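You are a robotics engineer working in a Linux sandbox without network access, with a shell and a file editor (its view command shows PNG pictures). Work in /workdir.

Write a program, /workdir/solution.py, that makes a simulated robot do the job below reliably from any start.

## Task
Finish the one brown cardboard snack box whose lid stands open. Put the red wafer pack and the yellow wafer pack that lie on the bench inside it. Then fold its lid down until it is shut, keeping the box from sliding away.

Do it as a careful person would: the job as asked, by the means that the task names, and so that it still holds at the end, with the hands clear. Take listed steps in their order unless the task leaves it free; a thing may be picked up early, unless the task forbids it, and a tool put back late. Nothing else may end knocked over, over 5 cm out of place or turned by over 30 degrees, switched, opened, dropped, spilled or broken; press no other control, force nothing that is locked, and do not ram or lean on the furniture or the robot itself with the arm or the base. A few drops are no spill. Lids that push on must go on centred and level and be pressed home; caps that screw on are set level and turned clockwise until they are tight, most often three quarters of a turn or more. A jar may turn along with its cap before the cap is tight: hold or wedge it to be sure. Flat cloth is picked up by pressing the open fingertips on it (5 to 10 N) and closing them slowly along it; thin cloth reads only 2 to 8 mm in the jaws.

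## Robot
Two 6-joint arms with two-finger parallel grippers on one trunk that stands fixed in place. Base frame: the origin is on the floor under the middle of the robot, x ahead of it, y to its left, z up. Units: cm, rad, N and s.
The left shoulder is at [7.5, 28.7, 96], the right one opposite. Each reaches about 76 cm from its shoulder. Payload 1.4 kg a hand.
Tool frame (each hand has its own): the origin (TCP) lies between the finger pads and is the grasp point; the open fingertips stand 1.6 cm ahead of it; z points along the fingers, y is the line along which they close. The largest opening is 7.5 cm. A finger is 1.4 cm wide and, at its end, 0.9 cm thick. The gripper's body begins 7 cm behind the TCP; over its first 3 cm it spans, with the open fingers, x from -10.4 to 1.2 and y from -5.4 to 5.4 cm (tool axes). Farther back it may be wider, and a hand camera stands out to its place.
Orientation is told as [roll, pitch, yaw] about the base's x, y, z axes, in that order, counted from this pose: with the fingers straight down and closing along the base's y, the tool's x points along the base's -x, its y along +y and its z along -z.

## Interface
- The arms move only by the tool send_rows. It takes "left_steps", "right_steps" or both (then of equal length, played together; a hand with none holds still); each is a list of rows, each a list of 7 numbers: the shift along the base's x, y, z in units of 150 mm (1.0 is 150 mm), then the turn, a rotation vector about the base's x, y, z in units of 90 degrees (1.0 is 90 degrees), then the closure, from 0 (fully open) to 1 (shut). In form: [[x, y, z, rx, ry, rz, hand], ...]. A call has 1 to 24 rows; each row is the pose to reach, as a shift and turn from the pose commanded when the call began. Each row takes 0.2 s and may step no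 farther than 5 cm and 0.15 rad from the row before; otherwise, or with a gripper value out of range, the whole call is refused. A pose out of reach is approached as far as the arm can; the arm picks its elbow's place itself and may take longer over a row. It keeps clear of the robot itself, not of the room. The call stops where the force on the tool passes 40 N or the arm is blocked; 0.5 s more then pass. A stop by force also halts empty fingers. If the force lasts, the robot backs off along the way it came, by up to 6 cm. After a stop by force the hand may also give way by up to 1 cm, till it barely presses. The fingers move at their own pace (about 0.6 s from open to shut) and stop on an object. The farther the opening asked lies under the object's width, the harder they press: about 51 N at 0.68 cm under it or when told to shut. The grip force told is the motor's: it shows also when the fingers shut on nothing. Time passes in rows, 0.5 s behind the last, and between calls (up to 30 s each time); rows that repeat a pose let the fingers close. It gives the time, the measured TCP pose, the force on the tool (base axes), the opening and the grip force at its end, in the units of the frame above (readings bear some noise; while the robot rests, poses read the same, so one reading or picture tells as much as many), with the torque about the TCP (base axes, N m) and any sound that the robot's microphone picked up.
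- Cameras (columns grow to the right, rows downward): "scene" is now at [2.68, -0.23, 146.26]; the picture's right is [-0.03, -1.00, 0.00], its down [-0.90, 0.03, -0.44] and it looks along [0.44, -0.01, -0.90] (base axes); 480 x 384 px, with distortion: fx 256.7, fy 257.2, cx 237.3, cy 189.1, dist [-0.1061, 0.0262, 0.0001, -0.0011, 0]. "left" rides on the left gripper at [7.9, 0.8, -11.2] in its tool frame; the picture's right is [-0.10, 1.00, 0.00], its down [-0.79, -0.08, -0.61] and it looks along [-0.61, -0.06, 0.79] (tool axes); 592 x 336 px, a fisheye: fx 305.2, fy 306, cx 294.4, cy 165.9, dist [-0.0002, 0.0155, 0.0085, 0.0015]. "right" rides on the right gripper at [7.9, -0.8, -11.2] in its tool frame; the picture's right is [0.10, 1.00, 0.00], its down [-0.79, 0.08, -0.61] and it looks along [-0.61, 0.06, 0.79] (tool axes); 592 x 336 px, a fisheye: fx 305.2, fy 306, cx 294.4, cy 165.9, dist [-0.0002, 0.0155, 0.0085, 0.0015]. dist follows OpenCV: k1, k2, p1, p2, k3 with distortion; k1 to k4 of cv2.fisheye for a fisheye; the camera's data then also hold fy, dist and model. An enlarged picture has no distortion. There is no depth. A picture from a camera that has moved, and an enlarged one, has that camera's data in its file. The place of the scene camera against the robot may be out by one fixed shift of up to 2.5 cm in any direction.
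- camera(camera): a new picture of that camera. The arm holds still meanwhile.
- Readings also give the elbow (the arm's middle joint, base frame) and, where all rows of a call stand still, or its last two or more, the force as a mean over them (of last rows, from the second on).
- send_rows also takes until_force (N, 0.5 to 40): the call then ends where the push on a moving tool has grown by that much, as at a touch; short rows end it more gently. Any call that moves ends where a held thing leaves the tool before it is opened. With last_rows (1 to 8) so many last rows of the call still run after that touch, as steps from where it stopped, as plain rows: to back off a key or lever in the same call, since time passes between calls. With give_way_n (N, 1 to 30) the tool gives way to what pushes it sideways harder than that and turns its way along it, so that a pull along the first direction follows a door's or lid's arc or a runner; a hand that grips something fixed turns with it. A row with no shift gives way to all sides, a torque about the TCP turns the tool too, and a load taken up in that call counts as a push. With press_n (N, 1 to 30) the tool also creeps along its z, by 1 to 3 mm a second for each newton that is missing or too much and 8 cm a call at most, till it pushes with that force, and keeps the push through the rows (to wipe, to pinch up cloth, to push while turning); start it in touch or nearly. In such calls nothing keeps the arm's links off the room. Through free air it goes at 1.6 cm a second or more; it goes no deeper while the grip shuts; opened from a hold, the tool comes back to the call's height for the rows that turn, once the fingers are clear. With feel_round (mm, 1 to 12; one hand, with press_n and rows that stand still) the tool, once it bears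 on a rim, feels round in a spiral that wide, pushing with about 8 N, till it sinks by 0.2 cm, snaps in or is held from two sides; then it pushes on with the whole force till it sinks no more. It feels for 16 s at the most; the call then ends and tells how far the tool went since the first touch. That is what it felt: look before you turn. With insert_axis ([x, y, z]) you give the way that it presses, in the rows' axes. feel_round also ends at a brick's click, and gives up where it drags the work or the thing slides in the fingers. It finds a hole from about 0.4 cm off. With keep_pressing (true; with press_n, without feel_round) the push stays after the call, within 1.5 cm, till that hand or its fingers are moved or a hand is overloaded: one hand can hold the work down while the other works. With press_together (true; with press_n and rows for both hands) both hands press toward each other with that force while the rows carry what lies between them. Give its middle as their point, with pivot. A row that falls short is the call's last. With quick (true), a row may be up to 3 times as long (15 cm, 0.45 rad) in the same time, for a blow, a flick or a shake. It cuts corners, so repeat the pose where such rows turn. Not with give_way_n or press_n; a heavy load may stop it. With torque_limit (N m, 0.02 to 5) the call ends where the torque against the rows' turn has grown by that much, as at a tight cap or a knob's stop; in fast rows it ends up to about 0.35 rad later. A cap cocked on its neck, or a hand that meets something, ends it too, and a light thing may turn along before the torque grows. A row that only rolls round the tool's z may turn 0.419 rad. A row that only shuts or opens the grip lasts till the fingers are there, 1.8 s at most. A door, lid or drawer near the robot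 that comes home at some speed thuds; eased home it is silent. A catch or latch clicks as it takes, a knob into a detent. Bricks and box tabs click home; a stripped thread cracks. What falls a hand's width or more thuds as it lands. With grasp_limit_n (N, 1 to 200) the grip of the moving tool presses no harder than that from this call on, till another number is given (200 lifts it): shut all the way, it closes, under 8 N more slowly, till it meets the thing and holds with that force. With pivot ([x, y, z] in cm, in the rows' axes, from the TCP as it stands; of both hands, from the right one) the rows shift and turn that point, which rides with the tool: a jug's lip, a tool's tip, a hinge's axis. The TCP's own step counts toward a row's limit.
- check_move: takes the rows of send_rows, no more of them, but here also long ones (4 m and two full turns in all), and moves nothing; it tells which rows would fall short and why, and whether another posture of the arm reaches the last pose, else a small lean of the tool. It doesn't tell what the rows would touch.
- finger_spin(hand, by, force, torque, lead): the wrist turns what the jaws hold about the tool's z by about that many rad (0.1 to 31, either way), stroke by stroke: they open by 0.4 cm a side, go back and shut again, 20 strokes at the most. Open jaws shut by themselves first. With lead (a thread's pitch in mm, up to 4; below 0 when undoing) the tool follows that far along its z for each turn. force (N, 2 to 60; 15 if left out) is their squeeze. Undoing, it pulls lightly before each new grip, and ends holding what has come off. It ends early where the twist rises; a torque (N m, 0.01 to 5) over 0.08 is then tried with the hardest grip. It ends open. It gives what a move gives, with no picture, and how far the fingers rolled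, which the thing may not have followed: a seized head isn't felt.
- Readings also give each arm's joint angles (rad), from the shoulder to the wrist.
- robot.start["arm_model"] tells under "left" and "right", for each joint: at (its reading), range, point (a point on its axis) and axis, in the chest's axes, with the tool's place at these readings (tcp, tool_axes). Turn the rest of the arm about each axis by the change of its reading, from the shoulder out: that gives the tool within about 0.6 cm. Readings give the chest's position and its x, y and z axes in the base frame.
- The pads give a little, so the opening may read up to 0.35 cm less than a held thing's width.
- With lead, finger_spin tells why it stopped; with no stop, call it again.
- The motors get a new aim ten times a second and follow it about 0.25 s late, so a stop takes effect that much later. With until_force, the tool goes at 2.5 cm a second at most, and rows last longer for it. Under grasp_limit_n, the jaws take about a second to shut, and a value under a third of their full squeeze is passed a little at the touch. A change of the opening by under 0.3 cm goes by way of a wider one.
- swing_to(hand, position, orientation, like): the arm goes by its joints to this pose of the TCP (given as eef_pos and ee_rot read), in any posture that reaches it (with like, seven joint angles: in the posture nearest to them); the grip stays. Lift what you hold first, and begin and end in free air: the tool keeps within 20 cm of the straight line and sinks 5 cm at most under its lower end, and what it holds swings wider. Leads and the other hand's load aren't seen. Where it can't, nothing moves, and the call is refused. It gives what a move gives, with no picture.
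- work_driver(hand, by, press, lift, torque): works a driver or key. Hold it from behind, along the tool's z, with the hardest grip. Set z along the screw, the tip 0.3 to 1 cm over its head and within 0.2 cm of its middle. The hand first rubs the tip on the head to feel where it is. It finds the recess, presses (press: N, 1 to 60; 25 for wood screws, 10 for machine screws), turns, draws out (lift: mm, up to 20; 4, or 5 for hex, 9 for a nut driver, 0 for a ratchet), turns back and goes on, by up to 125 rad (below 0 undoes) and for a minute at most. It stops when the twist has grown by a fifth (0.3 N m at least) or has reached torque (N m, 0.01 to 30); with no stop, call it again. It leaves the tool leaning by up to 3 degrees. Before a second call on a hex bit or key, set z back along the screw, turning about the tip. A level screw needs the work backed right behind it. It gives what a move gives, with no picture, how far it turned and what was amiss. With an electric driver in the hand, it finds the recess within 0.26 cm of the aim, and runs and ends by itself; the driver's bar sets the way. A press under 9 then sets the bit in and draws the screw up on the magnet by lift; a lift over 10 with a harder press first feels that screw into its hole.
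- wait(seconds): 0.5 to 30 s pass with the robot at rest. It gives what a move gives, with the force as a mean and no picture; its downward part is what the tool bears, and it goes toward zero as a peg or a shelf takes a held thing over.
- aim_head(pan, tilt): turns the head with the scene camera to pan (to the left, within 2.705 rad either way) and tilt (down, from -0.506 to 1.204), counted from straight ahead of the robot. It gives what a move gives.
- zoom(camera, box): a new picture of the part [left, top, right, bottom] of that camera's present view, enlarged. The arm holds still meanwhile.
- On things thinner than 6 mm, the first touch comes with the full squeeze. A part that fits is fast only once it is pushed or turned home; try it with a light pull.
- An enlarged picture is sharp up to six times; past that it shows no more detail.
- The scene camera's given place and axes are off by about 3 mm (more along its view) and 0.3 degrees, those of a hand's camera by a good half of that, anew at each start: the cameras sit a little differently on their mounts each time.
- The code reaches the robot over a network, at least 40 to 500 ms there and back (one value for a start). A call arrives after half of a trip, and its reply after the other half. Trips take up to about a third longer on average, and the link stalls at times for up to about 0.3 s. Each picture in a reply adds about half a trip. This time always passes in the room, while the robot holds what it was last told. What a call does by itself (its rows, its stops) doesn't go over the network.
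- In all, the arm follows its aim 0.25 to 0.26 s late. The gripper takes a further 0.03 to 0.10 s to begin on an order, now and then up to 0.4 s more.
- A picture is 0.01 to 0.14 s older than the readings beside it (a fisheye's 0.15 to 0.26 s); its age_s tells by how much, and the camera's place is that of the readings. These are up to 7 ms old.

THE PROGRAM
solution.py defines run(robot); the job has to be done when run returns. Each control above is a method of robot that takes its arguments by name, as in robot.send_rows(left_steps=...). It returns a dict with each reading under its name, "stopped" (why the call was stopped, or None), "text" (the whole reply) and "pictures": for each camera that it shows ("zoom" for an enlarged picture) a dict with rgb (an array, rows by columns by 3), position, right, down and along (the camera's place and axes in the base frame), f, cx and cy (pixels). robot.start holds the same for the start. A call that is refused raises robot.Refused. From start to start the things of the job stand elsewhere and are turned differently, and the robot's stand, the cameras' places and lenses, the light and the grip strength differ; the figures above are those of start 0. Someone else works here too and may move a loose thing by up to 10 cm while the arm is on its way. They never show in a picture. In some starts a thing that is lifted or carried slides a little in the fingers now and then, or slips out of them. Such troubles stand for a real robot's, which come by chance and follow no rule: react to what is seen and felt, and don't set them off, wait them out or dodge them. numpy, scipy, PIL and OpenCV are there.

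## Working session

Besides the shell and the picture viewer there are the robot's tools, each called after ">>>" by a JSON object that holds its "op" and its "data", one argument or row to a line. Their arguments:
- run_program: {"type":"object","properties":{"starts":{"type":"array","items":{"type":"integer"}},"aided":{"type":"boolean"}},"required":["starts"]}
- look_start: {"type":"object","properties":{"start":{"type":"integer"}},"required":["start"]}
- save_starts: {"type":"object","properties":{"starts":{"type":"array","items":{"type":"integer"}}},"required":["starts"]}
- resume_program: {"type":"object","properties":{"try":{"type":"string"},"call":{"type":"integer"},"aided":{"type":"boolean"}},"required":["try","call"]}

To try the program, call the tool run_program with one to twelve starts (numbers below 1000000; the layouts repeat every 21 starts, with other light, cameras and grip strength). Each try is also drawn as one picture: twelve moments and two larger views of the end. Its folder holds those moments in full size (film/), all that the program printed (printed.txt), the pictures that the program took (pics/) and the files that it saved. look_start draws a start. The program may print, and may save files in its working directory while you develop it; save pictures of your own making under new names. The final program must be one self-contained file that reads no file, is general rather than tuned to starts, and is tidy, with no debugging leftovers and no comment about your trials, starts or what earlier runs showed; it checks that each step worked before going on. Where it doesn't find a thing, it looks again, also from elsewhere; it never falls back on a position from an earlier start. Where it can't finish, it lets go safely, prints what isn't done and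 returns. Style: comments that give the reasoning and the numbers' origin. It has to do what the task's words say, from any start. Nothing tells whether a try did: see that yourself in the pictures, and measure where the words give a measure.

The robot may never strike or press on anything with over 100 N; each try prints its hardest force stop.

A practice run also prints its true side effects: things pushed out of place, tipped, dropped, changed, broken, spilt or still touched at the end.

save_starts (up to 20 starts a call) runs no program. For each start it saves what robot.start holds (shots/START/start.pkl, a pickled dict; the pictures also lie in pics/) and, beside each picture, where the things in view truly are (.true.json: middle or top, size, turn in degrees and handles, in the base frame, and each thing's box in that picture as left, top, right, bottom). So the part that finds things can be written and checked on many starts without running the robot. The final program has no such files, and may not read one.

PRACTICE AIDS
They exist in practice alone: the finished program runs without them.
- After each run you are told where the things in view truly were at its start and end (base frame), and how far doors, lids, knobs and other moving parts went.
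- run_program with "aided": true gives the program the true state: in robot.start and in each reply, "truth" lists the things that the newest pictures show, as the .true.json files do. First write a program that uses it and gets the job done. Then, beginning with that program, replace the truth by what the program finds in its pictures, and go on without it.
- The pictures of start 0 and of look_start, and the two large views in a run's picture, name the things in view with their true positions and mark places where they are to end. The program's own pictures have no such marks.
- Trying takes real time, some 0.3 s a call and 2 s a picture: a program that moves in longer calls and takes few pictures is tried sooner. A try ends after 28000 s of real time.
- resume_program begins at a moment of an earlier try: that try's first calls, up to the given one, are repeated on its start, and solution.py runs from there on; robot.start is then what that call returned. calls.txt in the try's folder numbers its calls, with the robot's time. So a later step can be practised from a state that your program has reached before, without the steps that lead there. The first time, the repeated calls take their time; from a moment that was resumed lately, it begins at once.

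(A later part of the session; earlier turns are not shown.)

>>> {"op": "run_program", "data": {
  "starts": [21,23,24,26,27,30,32,33,36,39],
  "aided": true
}}

```text
start 21: the program ran to its end; ended at 1019 s after 263 calls; force stops 0; side effects: none; picture: runs/036_start21/film.png
truly, at the start (base frame, cm): wafer pack middle [56.5, -34.4, 72.0], turned 17.0 degrees; snack box top [47.5, -5.5, 71.1], turned 147.0 degrees; wafer pack middle [45.5, 26.8, 72.0], turned -109.0 degrees; lid middle [42.9, -12.5, 83.8], turned to 117.4 degrees (shut 0.0, open 115.0); snack box middle [47.5, -5.5, 74.2], turned 147.0 degrees
truly, at the end (base frame, cm): wafer pack middle [53.2, -11.8, 75.4], turned -59.0 degrees; snack box top [51.3, -7.9, 71.1], turned 151.0 degrees; wafer pack middle [48.4, -5.4, 72.1], turned 52.0 degrees; lid middle [47.2, -15.5, 83.7], turned to 119.6 degrees (shut 0.0, open 115.0)
truly, parts that move: lid turns from 0 (shut) to 115 (open) degrees: 117.4 at the start, 117.4 to 120.5 on the way, 119.6 at the end; left front corner flap turns from 0 (shut) to 90 (open) degrees: 3.6 at the start, 3.6 to 3.6 on the way, 3.6 at the end; left front corner flap turns from 0 (shut) to 90 (open) degrees: 1.1 at the start, 1.1 to 1.1 on the way, 1.1 at the end; right front corner flap turns from 0 (shut) to 90 (open) degrees: 0 at the start, 0 to 0 on the way, 0 at the end; front wall turns from 0 (shut) to 90 (open) degrees: 0 at the start, 0 to 0 on the way, 0 at the end; right side wall turns from 0 (shut) to 90 (open) degrees: 0 at the start, 0 to 0 on the way, 0 at the end; left side wall turns from 0 (shut) to 90 (open) degrees: 2.5 at the start, 2.2 to 2.5 on the way, 2.5 at the end; right front corner flap tab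 turns from 0 (shut) to 60 (open) degrees: 0.1 at the start, 0.1 to 0.1 on the way, 0.1 at the end
Looking again: test slip.
Looking again: the red pack is not where it was.
Looking again: the red pack is not where it was.
Not done: the red pack is not in the box; the lid is not shut.

start 23: the program ran to its end; ended at 296 s after 115 calls; force stops 0; side effects: none; picture: runs/036_start23/film.png
truly, at the start (base frame, cm): wafer pack middle [43.5, -27.8, 72.0], turned -46.0 degrees; snack box top [43.9, -7.9, 71.1], turned -118.0 degrees; wafer pack middle [56.1, 13.7, 72.0], turned 107.0 degrees; lid middle [51.3, -11.8, 83.8], turned to 117.3 degrees (shut 0.0, open 115.0); snack box middle [43.9, -7.9, 74.2], turned -118.0 degrees
truly, at the end (base frame, cm): wafer pack middle [42.9, -9.8, 72.1], turned -25.0 degrees; snack box top [43.9, -7.6, 71.1], turned -117.0 degrees; wafer pack middle [45.2, -3.8, 73.1], turned 156.0 degrees; lid middle [42.9, -7.1, 77.0], turned to 0.8 degrees (shut 0.0, open 115.0)
truly, parts that move: lid turns from 0 (shut) to 115 (open) degrees: 117.3 at the start, -0 to 120.9 on the way, 0.8 at the end; front wall turns from 0 (shut) to 90 (open) degrees: 0 at the start, 0 to 0 on the way, 0 at the end; left front corner flap turns from 0 (shut) to 90 (open) degrees: 3.6 at the start, 3.6 to 3.6 on the way, 3.6 at the end; right front corner flap turns from 0 (shut) to 90 (open) degrees: 0 at the start, 0 to 0 on the way, 0 at the end; left front corner flap turns from 0 (shut) to 90 (open) degrees: 3.6 at the start, 3.6 to 3.6 on the way, 3.6 at the end; left front corner flap turns from 0 (shut) to 90 (open) degrees: 1.1 at the start, 1.1 to 1.1 on the way, 1.1 at the end; front wall turns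 from 0 (shut) to 90 (open) degrees: 0 at the start, 0 to 0 on the way, 0 at the end; front wall turns from 0 (shut) to 90 (open) degrees: 0 at the start, 0 to 0 on the way, 0 at the end
Looking again: test slip.
Both packs are in the box and its lid is shut.

start 24: the program ran to its end; ended at 1050 s after 382 calls; force stops 0; side effects: box tipped; box was pushed out of place; picture: runs/036_start24/film.png
truly, at the start (base frame, cm): wafer pack middle [62.7, -29.8, 72.0], turned 32.0 degrees; snack box top [58.1, -3.6, 71.1], turned -1.0 degrees; wafer pack middle [49.5, 17.0, 72.0], turned -93.0 degrees; lid middle [58.3, 4.8, 83.8], turned to 117.4 degrees (shut 0.0, open 115.0); snack box middle [58.1, -3.6, 74.2], turned -1.0 degrees
truly, at the end (base frame, cm): wafer pack middle [58.8, -6.1, 74.9], turned 88.0 degrees; snack box top [56.6, -7.5, 74.9], turned -2.0 degrees; wafer pack middle [56.8, 10.3, 72.8], turned -2.0 degrees; lid middle [57.0, 7.5, 73.6], turned to 162.4 degrees (shut 0.0, open 115.0)
truly, parts that move: lid turns from 0 (shut) to 115 (open) degrees: 117.4 at the start, 117.4 to 170 on the way, 162.4 at the end; left front corner flap turns from 0 (shut) to 90 (open) degrees: 3.6 at the start, 3.6 to 3.6 on the way, 3.6 at the end; left side wall front tab turns from 0 (shut) to 60 (open) degrees: -0 at the start, -0 to -0 on the way, -0 at the end; right front corner flap turns from 0 (shut) to 90 (open) degrees: 0 at the start, 0 to 0 on the way, 0 at the end; front wall turns from 0 (shut) to 90 (open) degrees: 0 at the start, 0 to 0 on the way, 0 at the end; right side wall turns from 0 (shut) to 90 (open) degrees: 0 at the start, 0 to 0 on the way, 0 at the end; left side wall turns from 0 (shut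) to 90 (open) degrees: 2.5 at the start, 2.2 to 2.5 on the way, 2.2 at the end; left front corner flap turns from 0 (shut) to 90 (open) degrees: 3.6 at the start, 3.6 to 3.6 on the way, 3.6 at the end
Looking again: test slip.
Looking again: the yellow pack lies where no hand can get at it.
Looking again: the yellow pack lies where no hand can get at it.
Looking again: the yellow pack lies where no hand can get at it.
Looking again: the box is not where it was.
Looking again: the box cannot be found.
Looking again: the box cannot be found.
Looking again: the box cannot be found.
Looking again: the box cannot be found.
Looking again: the box cannot be found.
Looking again: the box cannot be found.
Looking again: the box cannot be found.
Looking again: the box cannot be found.
Looking again: the box cannot be found.
Not done: the yellow pack is not in the box; the lid is not shut.

start 26: the program ran to its end; ended at 503 s after 174 calls; force stops 0; side effects: none; picture: runs/036_start26/film.png
truly, at the start (base frame, cm): wafer pack middle [64.3, -27.4, 72.0], turned 76.0 degrees; snack box top [50.0, 3.8, 71.1], turned -156.0 degrees; wafer pack middle [65.4, 20.1, 72.0], turned 165.0 degrees; lid middle [53.4, -3.9, 83.8], turned to 117.3 degrees (shut 0.0, open 115.0); snack box middle [50.0, 3.8, 74.2], turned -156.0 degrees
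truly, at the end (base frame, cm): wafer pack middle [53.2, 3.9, 72.1], turned 60.0 degrees; snack box top [51.5, 4.7, 71.1], turned -155.0 degrees; wafer pack middle [49.7, 5.3, 73.1], turned -121.0 degrees; lid middle [51.0, 5.6, 77.0], turned to 0.8 degrees (shut 0.0, open 115.0)
truly, parts that move: lid turns from 0 (shut) to 115 (open) degrees: 117.3 at the start, -0 to 118.6 on the way, 0.8 at the end; left front corner flap turns from 0 (shut) to 90 (open) degrees: 3.6 at the start, 3.6 to 178.2 on the way, 3.6 at the end; front wall turns from 0 (shut) to 90 (open) degrees: 0 at the start, 0 to 0 on the way, 0 at the end; right front corner flap turns from 0 (shut) to 90 (open) degrees: 0 at the start, 0 to 0 on the way, 0 at the end; left side wall turns from 0 (shut) to 90 (open) degrees: 2.5 at the start, 2.2 to 2.5 on the way, 2.2 at the end; right side wall turns from 0 (shut) to 90 (open) degrees: 0 at the start, 0 to 0 on the way, 0 at the end; front wall turns from 0 (shut) to 90 (open) degrees: 0 at the start, 0 to 0 on the way, 0 at the end; front wall turns from 0 (shut) to 90 (open) degrees: 0 at the start, 0 to 0 on the way, 0 at the end
Looking again: the grip on the red pack has failed.
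Looking again: the right arm was stopped (stopped in row 7 (right hand): the held thing left the tool; the commanded pose is now the measured one).
Looking again: test slip.
Looking again: the left arm was stopped (stopped in row 7 (left hand): the held thing left the tool; the commanded pose is now the measured one).
Both packs are in the box and its lid is shut.

start 27: the program ran to its end; ended at 461 s after 153 calls; force stops 0; side effects: none; picture: runs/036_start27/film.png
truly, at the start (base frame, cm): wafer pack middle [57.5, -30.7, 72.0], turned -26.0 degrees; snack box top [53.1, -7.1, 71.1], turned 27.0 degrees; wafer pack middle [59.5, 21.7, 72.0], turned -66.0 degrees; lid middle [49.3, 0.4, 83.8], turned to 117.4 degrees (shut 0.0, open 115.0); snack box middle [53.1, -7.1, 74.2], turned 27.0 degrees
truly, at the end (base frame, cm): wafer pack middle [54.7, -6.5, 72.1], turned 118.0 degrees; wafer pack middle [51.9, -9.0, 73.6], turned -14.0 degrees; lid middle [53.7, -8.3, 77.0], turned to 0.8 degrees (shut 0.0, open 115.0)
truly, parts that move: lid turns from 0 (shut) to 115 (open) degrees: 117.4 at the start, 0.2 to 121.3 on the way, 0.8 at the end; left front corner flap turns from 0 (shut) to 90 (open) degrees: 3.6 at the start, 3.6 to 178.2 on the way, 3.6 at the end; front wall turns from 0 (shut) to 90 (open) degrees: 0 at the start, 0 to 0 on the way, 0 at the end; right front corner flap turns from 0 (shut) to 90 (open) degrees: 0 at the start, 0 to 0 on the way, 0 at the end; left side wall turns from 0 (shut) to 90 (open) degrees: 2.5 at the start, 2.2 to 2.5 on the way, 2.5 at the end; left front corner flap turns from 0 (shut) to 90 (open) degrees: 3.6 at the start, 3.6 to 3.6 on the way, 3.6 at the end; left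 front corner flap turns from 0 (shut) to 90 (open) degrees: 1.1 at the start, 1.1 to 1.1 on the way, 1.1 at the end; front wall turns from 0 (shut) to 90 (open) degrees: 0 at the start, 0 to 0 on the way, 0 at the end
Looking again: the box is not where it was.
Looking again: test slip.
Both packs are in the box and its lid is shut.

start 30: the program ran to its end; ended at 389 s after 160 calls; force stops 0; side effects: none; picture: runs/036_start30/film.png
truly, at the start (base frame, cm): wafer pack middle [67.2, -39.1, 72.0], turned -50.0 degrees; snack box top [61.3, 7.6, 71.1], turned -143.0 degrees; wafer pack middle [63.9, 25.6, 72.0], turned 61.0 degrees; lid middle [66.4, 0.9, 83.8], turned to 117.4 degrees (shut 0.0, open 115.0); snack box middle [61.3, 7.6, 74.2], turned -143.0 degrees
truly, at the end (base frame, cm): wafer pack middle [63.7, 6.1, 72.1], turned 34.0 degrees; snack box top [62.0, 7.4, 71.1], turned -146.0 degrees; wafer pack middle [60.9, 8.4, 73.1], turned 34.0 degrees; lid middle [61.4, 8.3, 77.0], turned to 0.8 degrees (shut 0.0, open 115.0)
truly, parts that move: lid turns from 0 (shut) to 115 (open) degrees: 117.4 at the start, -0 to 119.7 on the way, 0.8 at the end; front wall turns from 0 (shut) to 90 (open) degrees: 0 at the start, 0 to 0 on the way, 0 at the end; left front corner flap tab turns from 0 (shut) to 60 (open) degrees: -0 at the start, -0 to -0 on the way, -0 at the end; right front corner flap turns from 0 (shut) to 90 (open) degrees: 0 at the start, 0 to 0 on the way, 0 at the end; left front corner flap turns from 0 (shut) to 90 (open) degrees: 3.6 at the start, 3.6 to 3.6 on the way, 3.6 at the end; left front corner flap turns from 0 (shut) to 90 (open) degrees: 1.1 at the start, 1.1 to 1.1 on the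 way, 1.1 at the end; right side wall turns from 0 (shut) to 90 (open) degrees: 0 at the start, 0 to 0 on the way, 0 at the end; left side wall turns from 0 (shut) to 90 (open) degrees: 2.5 at the start, 2.2 to 2.5 on the way, 2.2 at the end
Looking again: test slip.
Both packs are in the box and its lid is shut.

start 32: the program ran to its end; ended at 412 s after 153 calls; force stops 0; side effects: none; picture: runs/036_start32/film.png
truly, at the start (base frame, cm): wafer pack middle [43.3, -15.9, 72.0], turned -61.0 degrees; snack box top [59.9, 0.6, 71.1], turned -8.0 degrees; wafer pack middle [45.7, 15.7, 72.0], turned 140.0 degrees; lid middle [61.1, 8.9, 83.8], turned to 117.4 degrees (shut 0.0, open 115.0); snack box middle [59.9, 0.6, 74.2], turned -8.0 degrees
truly, at the end (base frame, cm): wafer pack middle [62.0, 0.4, 72.1], turned 83.0 degrees; snack box top [60.0, 0.8, 71.1], turned -8.0 degrees; wafer pack middle [57.8, -0.2, 73.5], turned 173.0 degrees; lid middle [59.8, -0.3, 77.0], turned to 0.8 degrees (shut 0.0, open 115.0)
truly, parts that move: lid turns from 0 (shut) to 115 (open) degrees: 117.4 at the start, -0 to 119.3 on the way, 0.8 at the end; left front corner flap turns from 0 (shut) to 90 (open) degrees: 3.6 at the start, 3.6 to 3.6 on the way, 3.6 at the end; left side wall turns from 0 (shut) to 90 (open) degrees: 2.2 at the start, 2.2 to 2.2 on the way, 2.2 at the end; front wall turns from 0 (shut) to 90 (open) degrees: 0 at the start, 0 to 0 on the way, 0 at the end; left front corner flap turns from 0 (shut) to 90 (open) degrees: 178.2 at the start, 178.2 to 178.2 on the way, 178.2 at the end; left side wall turns from 0 (shut) to 90 (open) degrees: 2.5 at the start, 2.5 to 2.5 on the way, 2.5 at the end; left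 back corner flap turns from 0 (shut) to 90 (open) degrees: 0.1 at the start, 0.1 to 0.1 on the way, 0.1 at the end; front wall turns from 0 (shut) to 90 (open) degrees: -0 at the start, -0 to -0 on the way, -0 at the end
Looking again: test slip.
Looking again: the right arm was stopped (stopped in row 8 (right hand): the held thing left the tool; the commanded pose is now the measured one).
Both packs are in the box and its lid is shut.

start 33: the program ran to its end; ended at 382 s after 133 calls; force stops 0; side effects: none; picture: runs/036_start33/film.png
truly, at the start (base frame, cm): wafer pack middle [54.8, -40.3, 72.0], turned 143.0 degrees; snack box top [64.0, -1.4, 71.1], turned -175.0 degrees; wafer pack middle [48.1, 22.9, 72.0], turned -126.0 degrees; lid middle [64.8, -9.8, 83.8], turned to 117.4 degrees (shut 0.0, open 115.0)
truly, at the end (base frame, cm): wafer pack middle [64.1, 0.6, 72.1], turned -174.0 degrees; wafer pack middle [63.6, -2.5, 73.7], turned 145.0 degrees; lid middle [63.9, -0.3, 77.0], turned to 0.8 degrees (shut 0.0, open 115.0)
truly, parts that move: lid turns from 0 (shut) to 115 (open) degrees: 117.4 at the start, -0 to 118 on the way, 0.8 at the end; left front corner flap turns from 0 (shut) to 90 (open) degrees: 3.6 at the start, 3.6 to 3.6 on the way, 3.6 at the end; left front corner flap turns from 0 (shut) to 90 (open) degrees: 3.6 at the start, 3.6 to 3.6 on the way, 3.6 at the end; left side wall turns from 0 (shut) to 90 (open) degrees: 2.2 at the start, 2.2 to 2.2 on the way, 2.2 at the end; front wall turns from 0 (shut) to 90 (open) degrees: 0 at the start, 0 to 0 on the way, 0 at the end; left front corner flap turns from 0 (shut) to 90 (open) degrees: 178.2 at the start, 178.2 to 178.2 on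 the way, 178.2 at the end; left front corner flap turns from 0 (shut) to 90 (open) degrees: 1.1 at the start, 1.1 to 1.1 on the way, 1.1 at the end; left side wall front tab turns from 0 (shut) to 60 (open) degrees: -0 at the start, -0 to -0 on the way, -0 at the end
Looking again: test slip.
Both packs are in the box and its lid is shut.

start 36: the program ran to its end; ended at 340 s after 137 calls; force stops 0; side effects: none; picture: runs/036_start36/film.png
truly, at the start (base frame, cm): wafer pack middle [57.9, -11.3, 72.0], turned 61.0 degrees; snack box top [47.3, 2.7, 71.1], turned -99.0 degrees; wafer pack middle [61.9, 29.1, 72.0], turned 124.0 degrees; lid middle [55.6, 1.4, 83.8], turned to 117.3 degrees (shut 0.0, open 115.0); snack box middle [47.3, 2.7, 74.2], turned -99.0 degrees
truly, at the end (base frame, cm): wafer pack middle [47.9, 5.6, 72.1], turned -9.0 degrees; snack box top [47.4, 3.0, 71.1], turned -99.0 degrees; wafer pack middle [46.8, 0.0, 72.1], turned 172.0 degrees; lid middle [46.3, 3.2, 77.0], turned to 0.8 degrees (shut 0.0, open 115.0)
truly, parts that move: lid turns from 0 (shut) to 115 (open) degrees: 117.3 at the start, -0 to 117.8 on the way, 0.8 at the end; left front corner flap turns from 0 (shut) to 90 (open) degrees: 3.6 at the start, 3.6 to 178.2 on the way, 3.6 at the end; front wall turns from 0 (shut) to 90 (open) degrees: 0 at the start, 0 to 0 on the way, 0 at the end; right front corner flap turns from 0 (shut) to 90 (open) degrees: 0 at the start, 0 to 0 on the way, 0 at the end; left side wall turns from 0 (shut) to 90 (open) degrees: 2.5 at the start, 2.2 to 2.5 on the way, 2.2 at the end; right side wall turns from 0 (shut) to 90 (open) degrees: 0 at the start, 0 to 0 on the way, 0 at the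 end; left front corner flap tab turns from 0 (shut) to 60 (open) degrees: -0 at the start, -0 to -0 on the way, -0 at the end; left front corner flap turns from 0 (shut) to 90 (open) degrees: 3.6 at the start, 3.6 to 3.6 on the way, 3.6 at the end
Looking again: test slip.
Both packs are in the box and its lid is shut.

start 39: the program ran to its end; ended at 354 s after 120 calls; force stops 0; side effects: none; picture: runs/036_start39/film.png
truly, at the start (base frame, cm): wafer pack middle [56.1, -26.9, 72.0], turned 86.0 degrees; snack box top [58.6, 9.3, 71.1], turned -90.0 degrees; wafer pack middle [51.8, 26.1, 72.0], turned 91.0 degrees; lid middle [67.0, 9.3, 83.8], turned to 117.4 degrees (shut 0.0, open 115.0); snack box middle [58.6, 9.3, 74.2], turned -90.0 degrees
truly, at the end (base frame, cm): wafer pack middle [58.1, 11.0, 72.1], turned 0.0 degrees; snack box top [58.6, 9.1, 71.1], turned -90.0 degrees; wafer pack middle [58.1, 6.3, 72.1], turned -179.0 degrees; lid middle [57.5, 9.1, 77.0], turned to 0.8 degrees (shut 0.0, open 115.0)
truly, parts that move: lid turns from 0 (shut) to 115 (open) degrees: 117.4 at the start, -0 to 118.1 on the way, 0.8 at the end; left side wall turns from 0 (shut) to 90 (open) degrees: 2.2 at the start, 2.2 to 2.5 on the way, 2.2 at the end; left front corner flap turns from 0 (shut) to 90 (open) degrees: 3.6 at the start, 3.6 to 178.2 on the way, 178.2 at the end; left back corner flap turns from 0 (shut) to 90 (open) degrees: 0.1 at the start, 0.1 to 0.1 on the way, 0.1 at the end; left front corner flap turns from 0 (shut) to 90 (open) degrees: 1.1 at the start, 1.1 to 1.1 on the way, 1.1 at the end; left front corner flap turns from 0 (shut) to 90 (open) degrees: 3.6 at the start, 3.6 to 3.6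 on the way, 3.6 at the end; left back corner flap tab turns from 0 (shut) to 60 (open) degrees: -0 at the start, -0 to -0 on the way, -0 at the end; left front corner flap tab turns from 0 (shut) to 60 (open) degrees: 0 at the start, 0 to 0 on the way, 0 at the end
Looking again: test slip.
Both packs are in the box and its lid is shut.
```

```bash
cd /workdir; ls; ls dev; cat dev/scenarios.json; wc -l src/*.py; cat runs/036_start21/log.txt | head -150
```

```text
dev
pics
runs
shots
solution.py
src
start0
tab.py
__pycache__
bench.py
build.sh
cs.py
ed.py
err.pkl
fallback_014.py
he.py
he2.py
kin.py
mk.py
mv.py
rp.py
scenarios.json
sm.py
sol.py
sol_013.py
sol_019.py
sol_v25.py
sol_v28.py
sol_v29.py
src_v25
src_v28
src_v29
stub.py
t1.py
t10.py
t11.py
t12.py
t13.py
t14.py
t15.py
t16.py
t17.py
t18.py
t19.py
t2.py
t20.py
t21.py
t22.py
t23.py
t24.py
t25.py
t3.py
t30.py
t31.py
t32.py
t33.py
t34.py
t35.py
t36.py
t37.py
t38.py
t4.py
t5.py
t6.py
t6h.py
t7.py
t8.py
t9.py
tl.py
tp.py
tv.py
tv2.py
tv3.py
tv4.py
viewhand.py
vis.py
wrap.py
[]   232 src/a_geometry.py
   503 src/b_vision.py
   605 src/c_planning.py
   641 src/d_job.py
  1981 total
 > survey 
      T pack [56.5, -34.4, 72.0] 17.0 0 box [47.5, -5.5, 71.1] 147.0 pack [45.5, 26.8, 72.0] -109.0 0 lid 117.4 
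   - search_box v005 2.05 72.00 -> Fit(0.77 n365 P([47.  -5.1 71.6] z[0. 0. 1.] y147))  [1.5s]
   - fit_nearby v006 -> Fit(0.72 n365 P([46.8 -5.1 71.9] z[-0.  0.  1.] y147))  [0.9s]
   - measure_box Box(P([47.  -5.1 71.6] z[0. 0. 1.] y147) lid 117.4) -> Box(P([46.8 -5.1 71.9] z[0. 0. 1.] y147) lid 117.4)  [2.5s]
   > find_packs 
     - find_pack v008 red -> Fit(1.05 n177 P([ 56.  -34.2  72.8] z[0.   0.01 1.  ] y17))  [0.6s]
     - find_pack v009 yellow -> Fit(0.97 n177 P([44.9 27.5 72.2] z[0.01 0.02 1.  ] y70))  [0.5s]
     surface 92 [ 45.75 -54.    71.87] [77.   28.5  71.87]
 > stow red
   - costs_of_sides red -> [0.64 0.26 0.32 0.  ]  [4.8s]
   - direct_plan red [0.64 0.26 0.32 0.  ] -> Plan(3.7 right G(0.0 P([ 55.7 -34.3  73.9] z[ 0.33  0.1  -0.94] y-163) roll 0 [0. 0. 5.]) None)  [9.0s]
   - relay_plan red [0.64 0.26 0.32 0.  ] 3.68 -> None  [1.0s]
   > visit_box right
     - travel right P([44.4 -3.9 96.5] z[ 0.18  0.11 -0.98] y-108) -> None err [0.17 0.1  0.91] 0.9 lead [0.  0.  0.4] w7.52 [0.4s]
     - fit_nearby v011 -> Fit(0.65 n349 P([49.4 -1.7 71.6] z[-0.07 -0.07  1.  ] y149))  [6.4s]
     - align right P([49.4 -1.7 71.6] z[-0.07 -0.07  1.  ] y149) P([46.8 -5.1 71.9] z[0. 0. 1.] y147) -> None shift [1.19 0.04 0.62] slack [5.67 0.78 2.34] [0.0s]
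   - direct_plan red [0.64 0.26 0.32 0.  ] -> Plan(3.7 right G(0.0 P([ 55.7 -34.3  73.9] z[ 0.33  0.1  -0.94] y-163) roll 0 [0. 0. 5.]) None)  [8.6s]
   - relay_plan red [0.64 0.26 0.32 0.  ] 3.68 -> None  [1.1s]
   > fetch red right G(0.0 P([ 55.7 -34.3  73.9] z[ 0.33  0.1  -0.94] y-163) roll 0 [0. 0. 5.])
     - travel right P([ 53.4 -35.   80.4] z[ 0.33  0.1  -0.94] y-163) -> None err [ 0.34 -0.13  1.26] 1.0 lead [0.  0.  0.4] w6.2 [1.3s]
     - find_pack v015 red -> Fit(1.04 n141 P([ 56.1 -34.4  72.5] z[-0.    0.01  1.  ] y17))  [0.2s]
     - settle right P([ 54.8 -34.8  76.4] z[ 0.33  0.1  -0.94] y-163) -> None err [ 0.07  0.01 -0.09] 0.2 lead [-0.13  0.27 -0.65] w6.2 [0.1s]
     - find_pack v019 red -> Fit(1.06 n141 P([ 56.1 -34.2  72.5] z[0.   0.01 1.  ] y17))  [0.2s]
     - settle right P([ 55.8 -34.3  73.6] z[ 0.33  0.1  -0.94] y-163) -> None err [0.02 0.06 0.02] 0.2 lead [ 0.02  0.36 -0.7 ] w6.2 [0.0s]
     - find_pack v022 red -> Fit(1.03 n141 P([ 56.1 -34.2  72.6] z[0.   0.01 1.  ] y17))  [0.2s]
     - settle right P([ 55.8 -34.3  73.6] z[ 0.33  0.1  -0.94] y-163) -> None err [ 0.03  0.07 -0.02] 0.2 lead [ 0.02  0.36 -0.7 ] w6.2 [0.0s]
     - work_jaws right -> None 3.91 [0.0s]
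        T pack [55.5, -34.3, 75.0] 17.0 2 box [47.5, -5.5, 71.1] 147.0 pack [45.5, 26.8, 72.0] -109.0 0 lid 117.4 
     - find_held v026 red P([ 0.5 -0.   0.9] z[-0.35  0.   -0.94] y180) -> Fit(1.09 n103 P([ 0.5 -0.1  0.9] z[-0.36  0.01 -0.93] y-180))  [0.1s]
     - sight_load right v026 -> None P([ 0.5 -0.1  0.9] z[-0.36  0.01 -0.93] y-180) w3.91 [0.1s]
   < fetch  -> True  [3.8s]
   > put_in_box right [0.64 0.26 0.32 0.  ]
     carry: highest 18.4 length 49 least x 46
     SCENARIO {'slip': 0.63, 'nth': 1} pack at [51.65 -3.4  90.  ]
        T pack [48.8, -9.6, 75.5] -69.0 126 box [47.5, -5.7, 71.1] 146.0 pack [45.5, 26.8, 72.0] -109.0 0 lid 118.9 
     - work_jaws right 5.41 -> None 5.4 [0.0s]
     - work_jaws right -> None 0.01 [0.0s]
     ! travel test slip
   ! put_in_box test slip
 ! stow test slip
 > survey 
   - fit_nearby v030 -> Fit(0.57 n319 P([46.7 -5.3 71.9] z[-0.01 -0.01  1.  ] y146))  [0.5s]
   - measure_box Box(P([46.8 -5.1 71.9] z[0. 0. 1.] y147) lid 117.4) -> Box(P([46.7 -5.3 71.9] z[0. 0. 1.] y146) lid 117.4)  [1.6s]
   - travel right P([ 22.2 -44.5 101.1] z[-0.09  0.05 -1.  ] y178) 4.00 -> None err [0.07 0.01 0.25] 0.3 lead [0.  0.  0.4] w0.01 [0.2s]
   - fit_nearby v032 -> Fit(0.59 n366 P([46.7 -5.2 71.9] z[-0.01 -0.01  1.  ] y146))  [0.8s]
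   - measure_box Box(P([46.7 -5.3 71.9] z[0. 0. 1.] y146) lid 117.4) -> Box(P([46.7 -5.2 71.9] z[0. 0. 1.] y146) lid 117.4)  [2.4s]
   > find_packs 
     - find_pack v034 red -> Fit(0.92 n171 P([48.3 -9.4 75.9] z[-0.24  0.77  0.59] y112))  [9.5s]
     - find_pack v035 yellow -> Fit(0.96 n177 P([44.6 27.2 72.8] z[-0.01  0.01  1.  ] y-109))  [0.3s]
     surface 162 [ 45.75 -54.    71.87] [77.   27.25 71.87]
 > stow red
   > look_for left red
     > visit_box left red
       - travel left P([44.8 -1.  96.1] z[ 0.17 -0.37 -0.91] y114) -> None err [0.2  0.32 0.93] 0.5 lead [0.  0.  0.4] w7.49 [0.2s]
       - fit_nearby v037 -> Fit(0.60 n415 P([48.8 -7.3 71.5] z[-0.05  0.02  1.  ] y145))  [4.0s]
       - align left P([48.8 -7.3 71.5] z[-0.05  0.02  1.  ] y145) P([46.7 -5.2 71.9] z[0. 0. 1.] y146) -> None shift [0.19 0.91 0.84] slack [ 2.67 -0.26  2.15] [0.0s]
       - find_pack v037 red -> Fit(0.79 n141 P([47.8 -8.6 77.5] z[-0.22  0.78  0.59] y-66))  [20.0s]
       - travel left P([46.3 -1.3 91.5] z[ 0.31 -0.27 -0.91] y-178) -> None err [-0.29 -0.14  0.25] 1.0 lead [0.  0.  0.4] w7.49 [0.2s]
       - fit_nearby v040 -> Fit(0.51 n345 P([46.8 -4.9 72. ] z[-0.   -0.01  1.  ] y147))  [0.6s]
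       - align left P([46.8 -4.9 72. ] z[-0.   -0.01  1.  ] y147) P([46.7 -5.2 71.9] z[0. 0. 1.] y146) -> None shift [0.22 0.96 0.59] slack [ 2.54 -0.82  2.34] [0.0s]
       - find_pack v040 red -> Fit(0.93 n177 P([48.1 -9.3 76.4] z[-0.26  0.76  0.6 ] y-66))  [18.3s]
       - travel left P([43.3 -3.1 95. ] z[ 0.16 -0.14 -0.98] y-141) -> None err [0.05 0.04 0.76] 0.7 lead [0.  0.  0.4] w7.49 [0.2s]
       - fit_nearby v043 -> Fit(0.56 n404 P([46.5 -5.4 72.1] z[-0.01 -0.02  1.  ] y147))  [0.7s]
       - align left P([46.5 -5.4 72.1] z[-0.01 -0.02  1.  ] y147) P([46.7 -5.2 71.9] z[0. 0. 1.] y146) -> None shift [0.61 1.9  0.23] slack [ 2.15 -1.85  2.43] [0.0s]
       - find_pack v043 red -> Fit(0.65 n170 P([46.8 -9.3 78.2] z[-0.2   0.92  0.33] y116))  [6.3s]
     < visit_box  -> Fit(0.93 n177 P([48.1 -9.3 76.4] z[-0.26  0.76  0.6 ] y-66))  [53.2s]
   < look_for  -> True  [53.2s]
   - costs_of_sides red -> [1.06 0.   0.06 0.7 ]  [5.1s]
   - direct_plan red [1.06 0.   0.06 0.7 ] -> Plan(14.9 left G(9.0 P([47.4 -7.1 75. ] z[-0.09 -0.69 -0.72] y83) roll 0 [0. 0. 5.]) None)  [1.6s]
   - relay_plan red [1.06 0.   0.06 0.7 ] 14.88 -> None  [3.3s]
   > fetch red left G(9.0 P([47.4 -7.1 75. ] z[-0.09 -0.69 -0.72] y83) roll 0 [0. 0. 5.])
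     - travel left P([48.1 -2.2 80. ] z[-0.09 -0.69 -0.72] y83) -> None err [ 0.1  -0.12  0.94] 0.6 lead [0.  0.  0.4] w6.18 [0.5s]
     - find_pack v048 red -> Fit(0.69 n90 P([48.4 -8.3 76.4] z[-0.19  0.78  0.6 ] y112))  [16.4s]
     - settle left P([48.3 -4.  77.1] z[-0.14 -0.68 -0.72] y79) -> None err [0.03 0.04 0.13] 0.1 lead [-0.21 -0.07 -0.38] w6.18 [0.0s]
     - find_pack v051 red -> None  [0.1s]
   ! fetch the red pack is not where it was
 ! stow the red pack is not where it was
 > survey 
      T pack [48.8, -9.6, 75.5] -68.0 125 box [47.5, -5.6, 71.1] 146.0 pack [45.5, 26.8, 72.0] -109.0 0 lid 119.2 
   - fit_nearby v053 -> Fit(0.57 n289 P([46.8 -5.2 71.9] z[-0.01 -0.02  1.  ] y147))  [0.4s]
   - measure_box Box(P([46.7 -5.2 71.9] z[0. 0. 1.] y146) lid 117.4) -> Box(P([46.8 -5.2 71.9] z[0. 0. 1.] y147) lid 117.4)  [1.3s]
   - travel left P([ 23.2  46.7 100.3] z[-0.01 -0.05 -1.  ] y-178) 4.00 -> None err [0.4  0.06 0.47] 0.6 lead [0.  0.  0.4] w6.18 [0.2s]
      T pack [49.6, -8.6, 75.4] -63.0 127 box [48.0, -4.7, 71.1] 148.0 pack [45.5, 26.8, 72.0] -109.0 0 lid 120.5 
   - fit_nearby v055 -> Fit(0.48 n363 P([47.2 -4.4 71.9] z[0.   0.01 1.  ] y148))  [0.5s]
   - measure_box Box(P([46.8 -5.2 71.9] z[0. 0. 1.] y147) lid 117.4) -> Box(P([47.2 -4.4 71.9] z[0. 0. 1.] y148) lid 121.0)  [1.5s]
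   > find_packs 
     - find_pack v057 red -> Fit(0.93 n174 P([49.  -8.3 76.1] z[-0.38  0.7   0.61] y-62))  [5.0s]
     - find_pack v058 yellow -> Fit(0.97 n177 P([44.6 27.2 72.8] z[-0.    0.01  1.  ] y-110))  [0.2s]
     surface 162 [ 45.75 -54.    71.87] [77.   26.   71.87]
 > stow red
   > look_for left red
     > visit_box left red
       - travel left P([46.4 -2.6 91.9] z[ 0.17 -0.37 -0.91] y115) -> None err [0.19 0.15 0.83] 0.6 lead [0.  0.  0.4] w7.49 [0.1s]
       - fit_nearby v060 -> Fit(0.59 n379 P([47.2 -4.1 71.7] z[0.01 0.02 1.  ] y149))  [0.4s]
       - align left P([47.2 -4.1 71.7] z[0.01 0.02 1.  ] y149) P([47.2 -4.4 71.9] z[0. 0. 1.] y148) -> None shift [0.16 0.95 0.4 ] slack [ 2.35 -0.71  1.73] [0.0s]
       - find_pack v060 red -> Fit(0.79 n177 P([48.9 -8.2 76.3] z[-0.4   0.7   0.59] y118))  [17.3s]
       - travel left P([46.8 -0.4 91.5] z[ 0.31 -0.26 -0.91] y-177) -> None err [-0.25 -0.2  -0.25] 1.2 lead [0.  0.  0.4] w7.49 [0.2s]
       - fit_nearby v063 -> Fit(0.55 n334 P([47.2 -4.3 71.9] z[0.01 0.01 1.  ] y148))  [0.6s]
       - align left P([47.2 -4.3 71.9] z[0.01 0.01 1.  ] y148) P([47.2 -4.4 71.9] z[0. 0. 1.] y148) -> None shift [-0.06  0.59  0.43] slack [ 2.36 -0.14  1.54] [0.0s]
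       - find_pack v063 red -> Fit(0.87 n177 P([48.9 -8.3 76.2] z[-0.39  0.69  0.61] y-63))  [17.1s]
       - travel left P([41.   0.8 93.6] z[ 0.31 -0.26 -0.91] y140) -> None err [-0.01 -0.04 -0.1 ] 0.9 lead [0.  0.  0.4] w7.49 [0.1s]
       - fit_nearby v066 -> Fit(0.62 n371 P([47.2 -4.5 71.8] z[-0.    0.01  1.  ] y148))  [0.4s]
       - align left P([47.2 -4.5 71.8] z[-0.    0.01  1.  ] y148) P([47.2 -4.4 71.9] z[0. 0. 1.] y148) -> None shift [0.02 0.45 0.6 ] slack [2.66 0.12 1.79] [0.0s]
       - find_pack v066 red -> None  [0.1s]
     < visit_box  -> Fit(0.87 n177 P([48.9 -8.3 76.2] z[-0.39  0.69  0.61] y-63))  [38.1s]
   < look_for  -> True  [38.1s]
   - costs_of_sides red -> [1.45 0.63 0.   0.39]  [3.5s]
   - direct_plan red [1.45 0.63 0.   0.39] -> Plan(14.9 left G(9.6 P([48.  -6.1 75.1] z[ 0.07 -0.69 -0.72] y86) roll 5 [0. 0. 5.]) None)  [1.3s]
   - relay_plan red [1.45 0.63 0.   0.39] 14.91 -> None  [2.0s]
   > fetch red left G(9.6 P([48.  -6.1 75.1] z[ 0.07 -0.69 -0.72] y86) roll 5 [0. 0. 5.])
     - travel left P([47.5 -1.2 80.1] z[ 0.07 -0.69 -0.72] y86) -> None err [ 0.21 -0.2   1.08] 0.6 lead [0.  0.  0.4] w6.22 [0.1s]
     - find_pack v070 red -> Fit(0.85 n113 P([49.  -8.1 76.2] z[-0.35  0.71  0.62] y-63))  [19.0s]
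     - settle left P([48.1 -3.8 77.2] z[ 0.04 -0.7  -0.72] y83) -> None err [ 0.12 -0.1   0.17] 0.3 lead [-0.22 -0.2  -0.44] w6.22 [0.1s]
     - find_pack v075 red -> None  [0.1s]
   ! fetch the red pack is not where it was
 ! stow the red pack is not where it was
 > survey 
   - fit_nearby v077 -> Fit(0.69 n276 P([47.2 -4.4 71.9] z[0.   0.01 1.  ] y148))  [0.6s]
   - measure_box Box(P([47.2 -4.4 71.9] z[0. 0. 1.] y148) lid 121.0) -> Box(P([47.2 -4.4 71.9] z[0. 0. 1.] y148) lid 121.0)  [1.8s]
   - travel left P([ 22.1  45.7 100.8] z[-0.04 -0.03 -1.  ] y-178) 4.00 -> None err [0.25 0.08 0.17] 0.8 lead [0.  0.  0.4] w6.22 [0.9s]
   - fit_nearby v080 -> Fit(0.70 n371 P([47.2 -4.4 71.9] z[0.   0.01 1.  ] y148))  [0.7s]
   - measure_box Box(P([47.2 -4.4 71.9] z[0. 0. 1.] y148) lid 121.0) -> Box(P([47.2 -4.4 71.9] z[0. 0. 1.] y148) lid 121.0)  [2.2s]
   > find_packs 
     - find_pack v082 red -> Fit(0.92 n173 P([49.  -8.3 76. ] z[-0.38  0.7   0.61] y118))  [6.4s]
     - find_pack v083 yellow -> Fit(0.96 n177 P([44.6 27.2 72.8] z[-0.01  0.01  1.  ] y-109))  [0.4s]
     surface 162 [ 45.75 -54.    71.87] [77.   26.   71.87]
 > stow yellow
   - costs_of_sides yellow -> [1.46 0.64 0.   0.39]  [3.2s]
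   - direct_plan yellow [1.46 0.64 0.   0.39] -> Plan(4.8 left G(0.3 P([44.  25.5 73.9] z[ 0.11  0.32 -0.94] y-109) roll 0 [0. 0. 5.]) None)  [17.9s]
   - relay_plan yellow [1.46 0.64 0.   0.39] 4.81 -> None  [1.4s]
   > fetch yellow left G(0.3 P([44.  25.5 73.9] z[ 0.11  0.32 -0.94] y-109) roll 0 [0. 0. 5.])
     - travel left P([43.2 23.3 80.4] z[ 0.11  0.32 -0.94] y-109) -> None err [ 0.06 -0.04  0.87] 0.9 lead [0.  0.  0.4] w6.22 [0.3s]
     - find_pack v087 yellow -> Fit(1.07 n141 P([44.5 27.2 72.7] z[0. 0. 1.] y-109))  [0.2s]
     - settle left P([43.6 24.5 76.6] z[ 0.11  0.32 -0.94] y-109) -> None err [-0.   -0.01  0.12] 0.3 lead [-0.15  0.32 -0.17] w6.22 [0.0s]
     - find_pack v090 yellow -> Fit(1.07 n141 P([44.5 27.4 72.6] z[ 0.   -0.01  1.  ] y-109))  [0.2s]
     - settle left P([43.9 25.7 73.7] z[ 0.11  0.32 -0.94] y-109) -> None err [ 0.12 -0.03  0.  ] 0.4 lead [-0.26  0.34 -0.42] w6.22 [0.0s]
     - find_pack v093 yellow -> Fit(1.07 n141 P([44.5 27.3 72.7] z[-0. -0.  1.] y-109))  [0.7s]
     - settle left P([44.  25.6 73.8] z[ 0.11  0.32 -0.94] y-109) -> None err [-0.07  0.1  -0.15] 0.1 lead [-0.17  0.28 -0.28] w6.22 [0.0s]
        T pack [49.6, -8.6, 75.4] -63.0 127 box [48.0, -4.7, 71.1] 148.0 pack [45.4, 26.8, 72.0] -110.0 0 lid 120.5 
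     - work_jaws left -> None 3.93 [0.0s]
        T pack [49.6, -8.6, 75.4] -63.0 127 box [48.0, -4.7, 71.1] 148.0 pack [44.7, 27.0, 76.1] -110.0 2 lid 120.5 
     - find_held v098 yellow P([-1.2 -0.   1.4] z[-0.35  0.01 -0.94] y0) -> Fit(1.06 n102 P([-1.2  0.   1.3] z[-0.34 -0.   -0.94] y1))  [0.1s]
     - sight_load left v098 -> None P([-1.2  0.   1.3] z[-0.34 -0.   -0.94] y1) w3.93 [0.2s]
   < fetch  -> True  [3.3s]
   > put_in_box left [1.46 0.64 0.   0.39]
     carry: highest 11.6 length 30 least x 44
     - travel left P([46.2 -1.9 82.7] z[-0.18 -0.29 -0.94] y59) -> None err [0.16 0.21 0.67] 0.8 lead [0.  0.  0.4] w3.93 [0.7s]
        T pack [49.6, -8.6, 75.4] -63.0 127 box [48.0, -4.7, 71.1] 148.0 pack [46.5, -3.0, 81.7] 59.0 1 lid 120.5 
     - find_held v102 yellow P([-1.2  0.   1.3] z[-0.34 -0.   -0.94] y1) -> Fit(1.05 n102 P([-1.1 -0.   1.2] z[-0.34  0.   -0.94] y1))  [0.1s]
```

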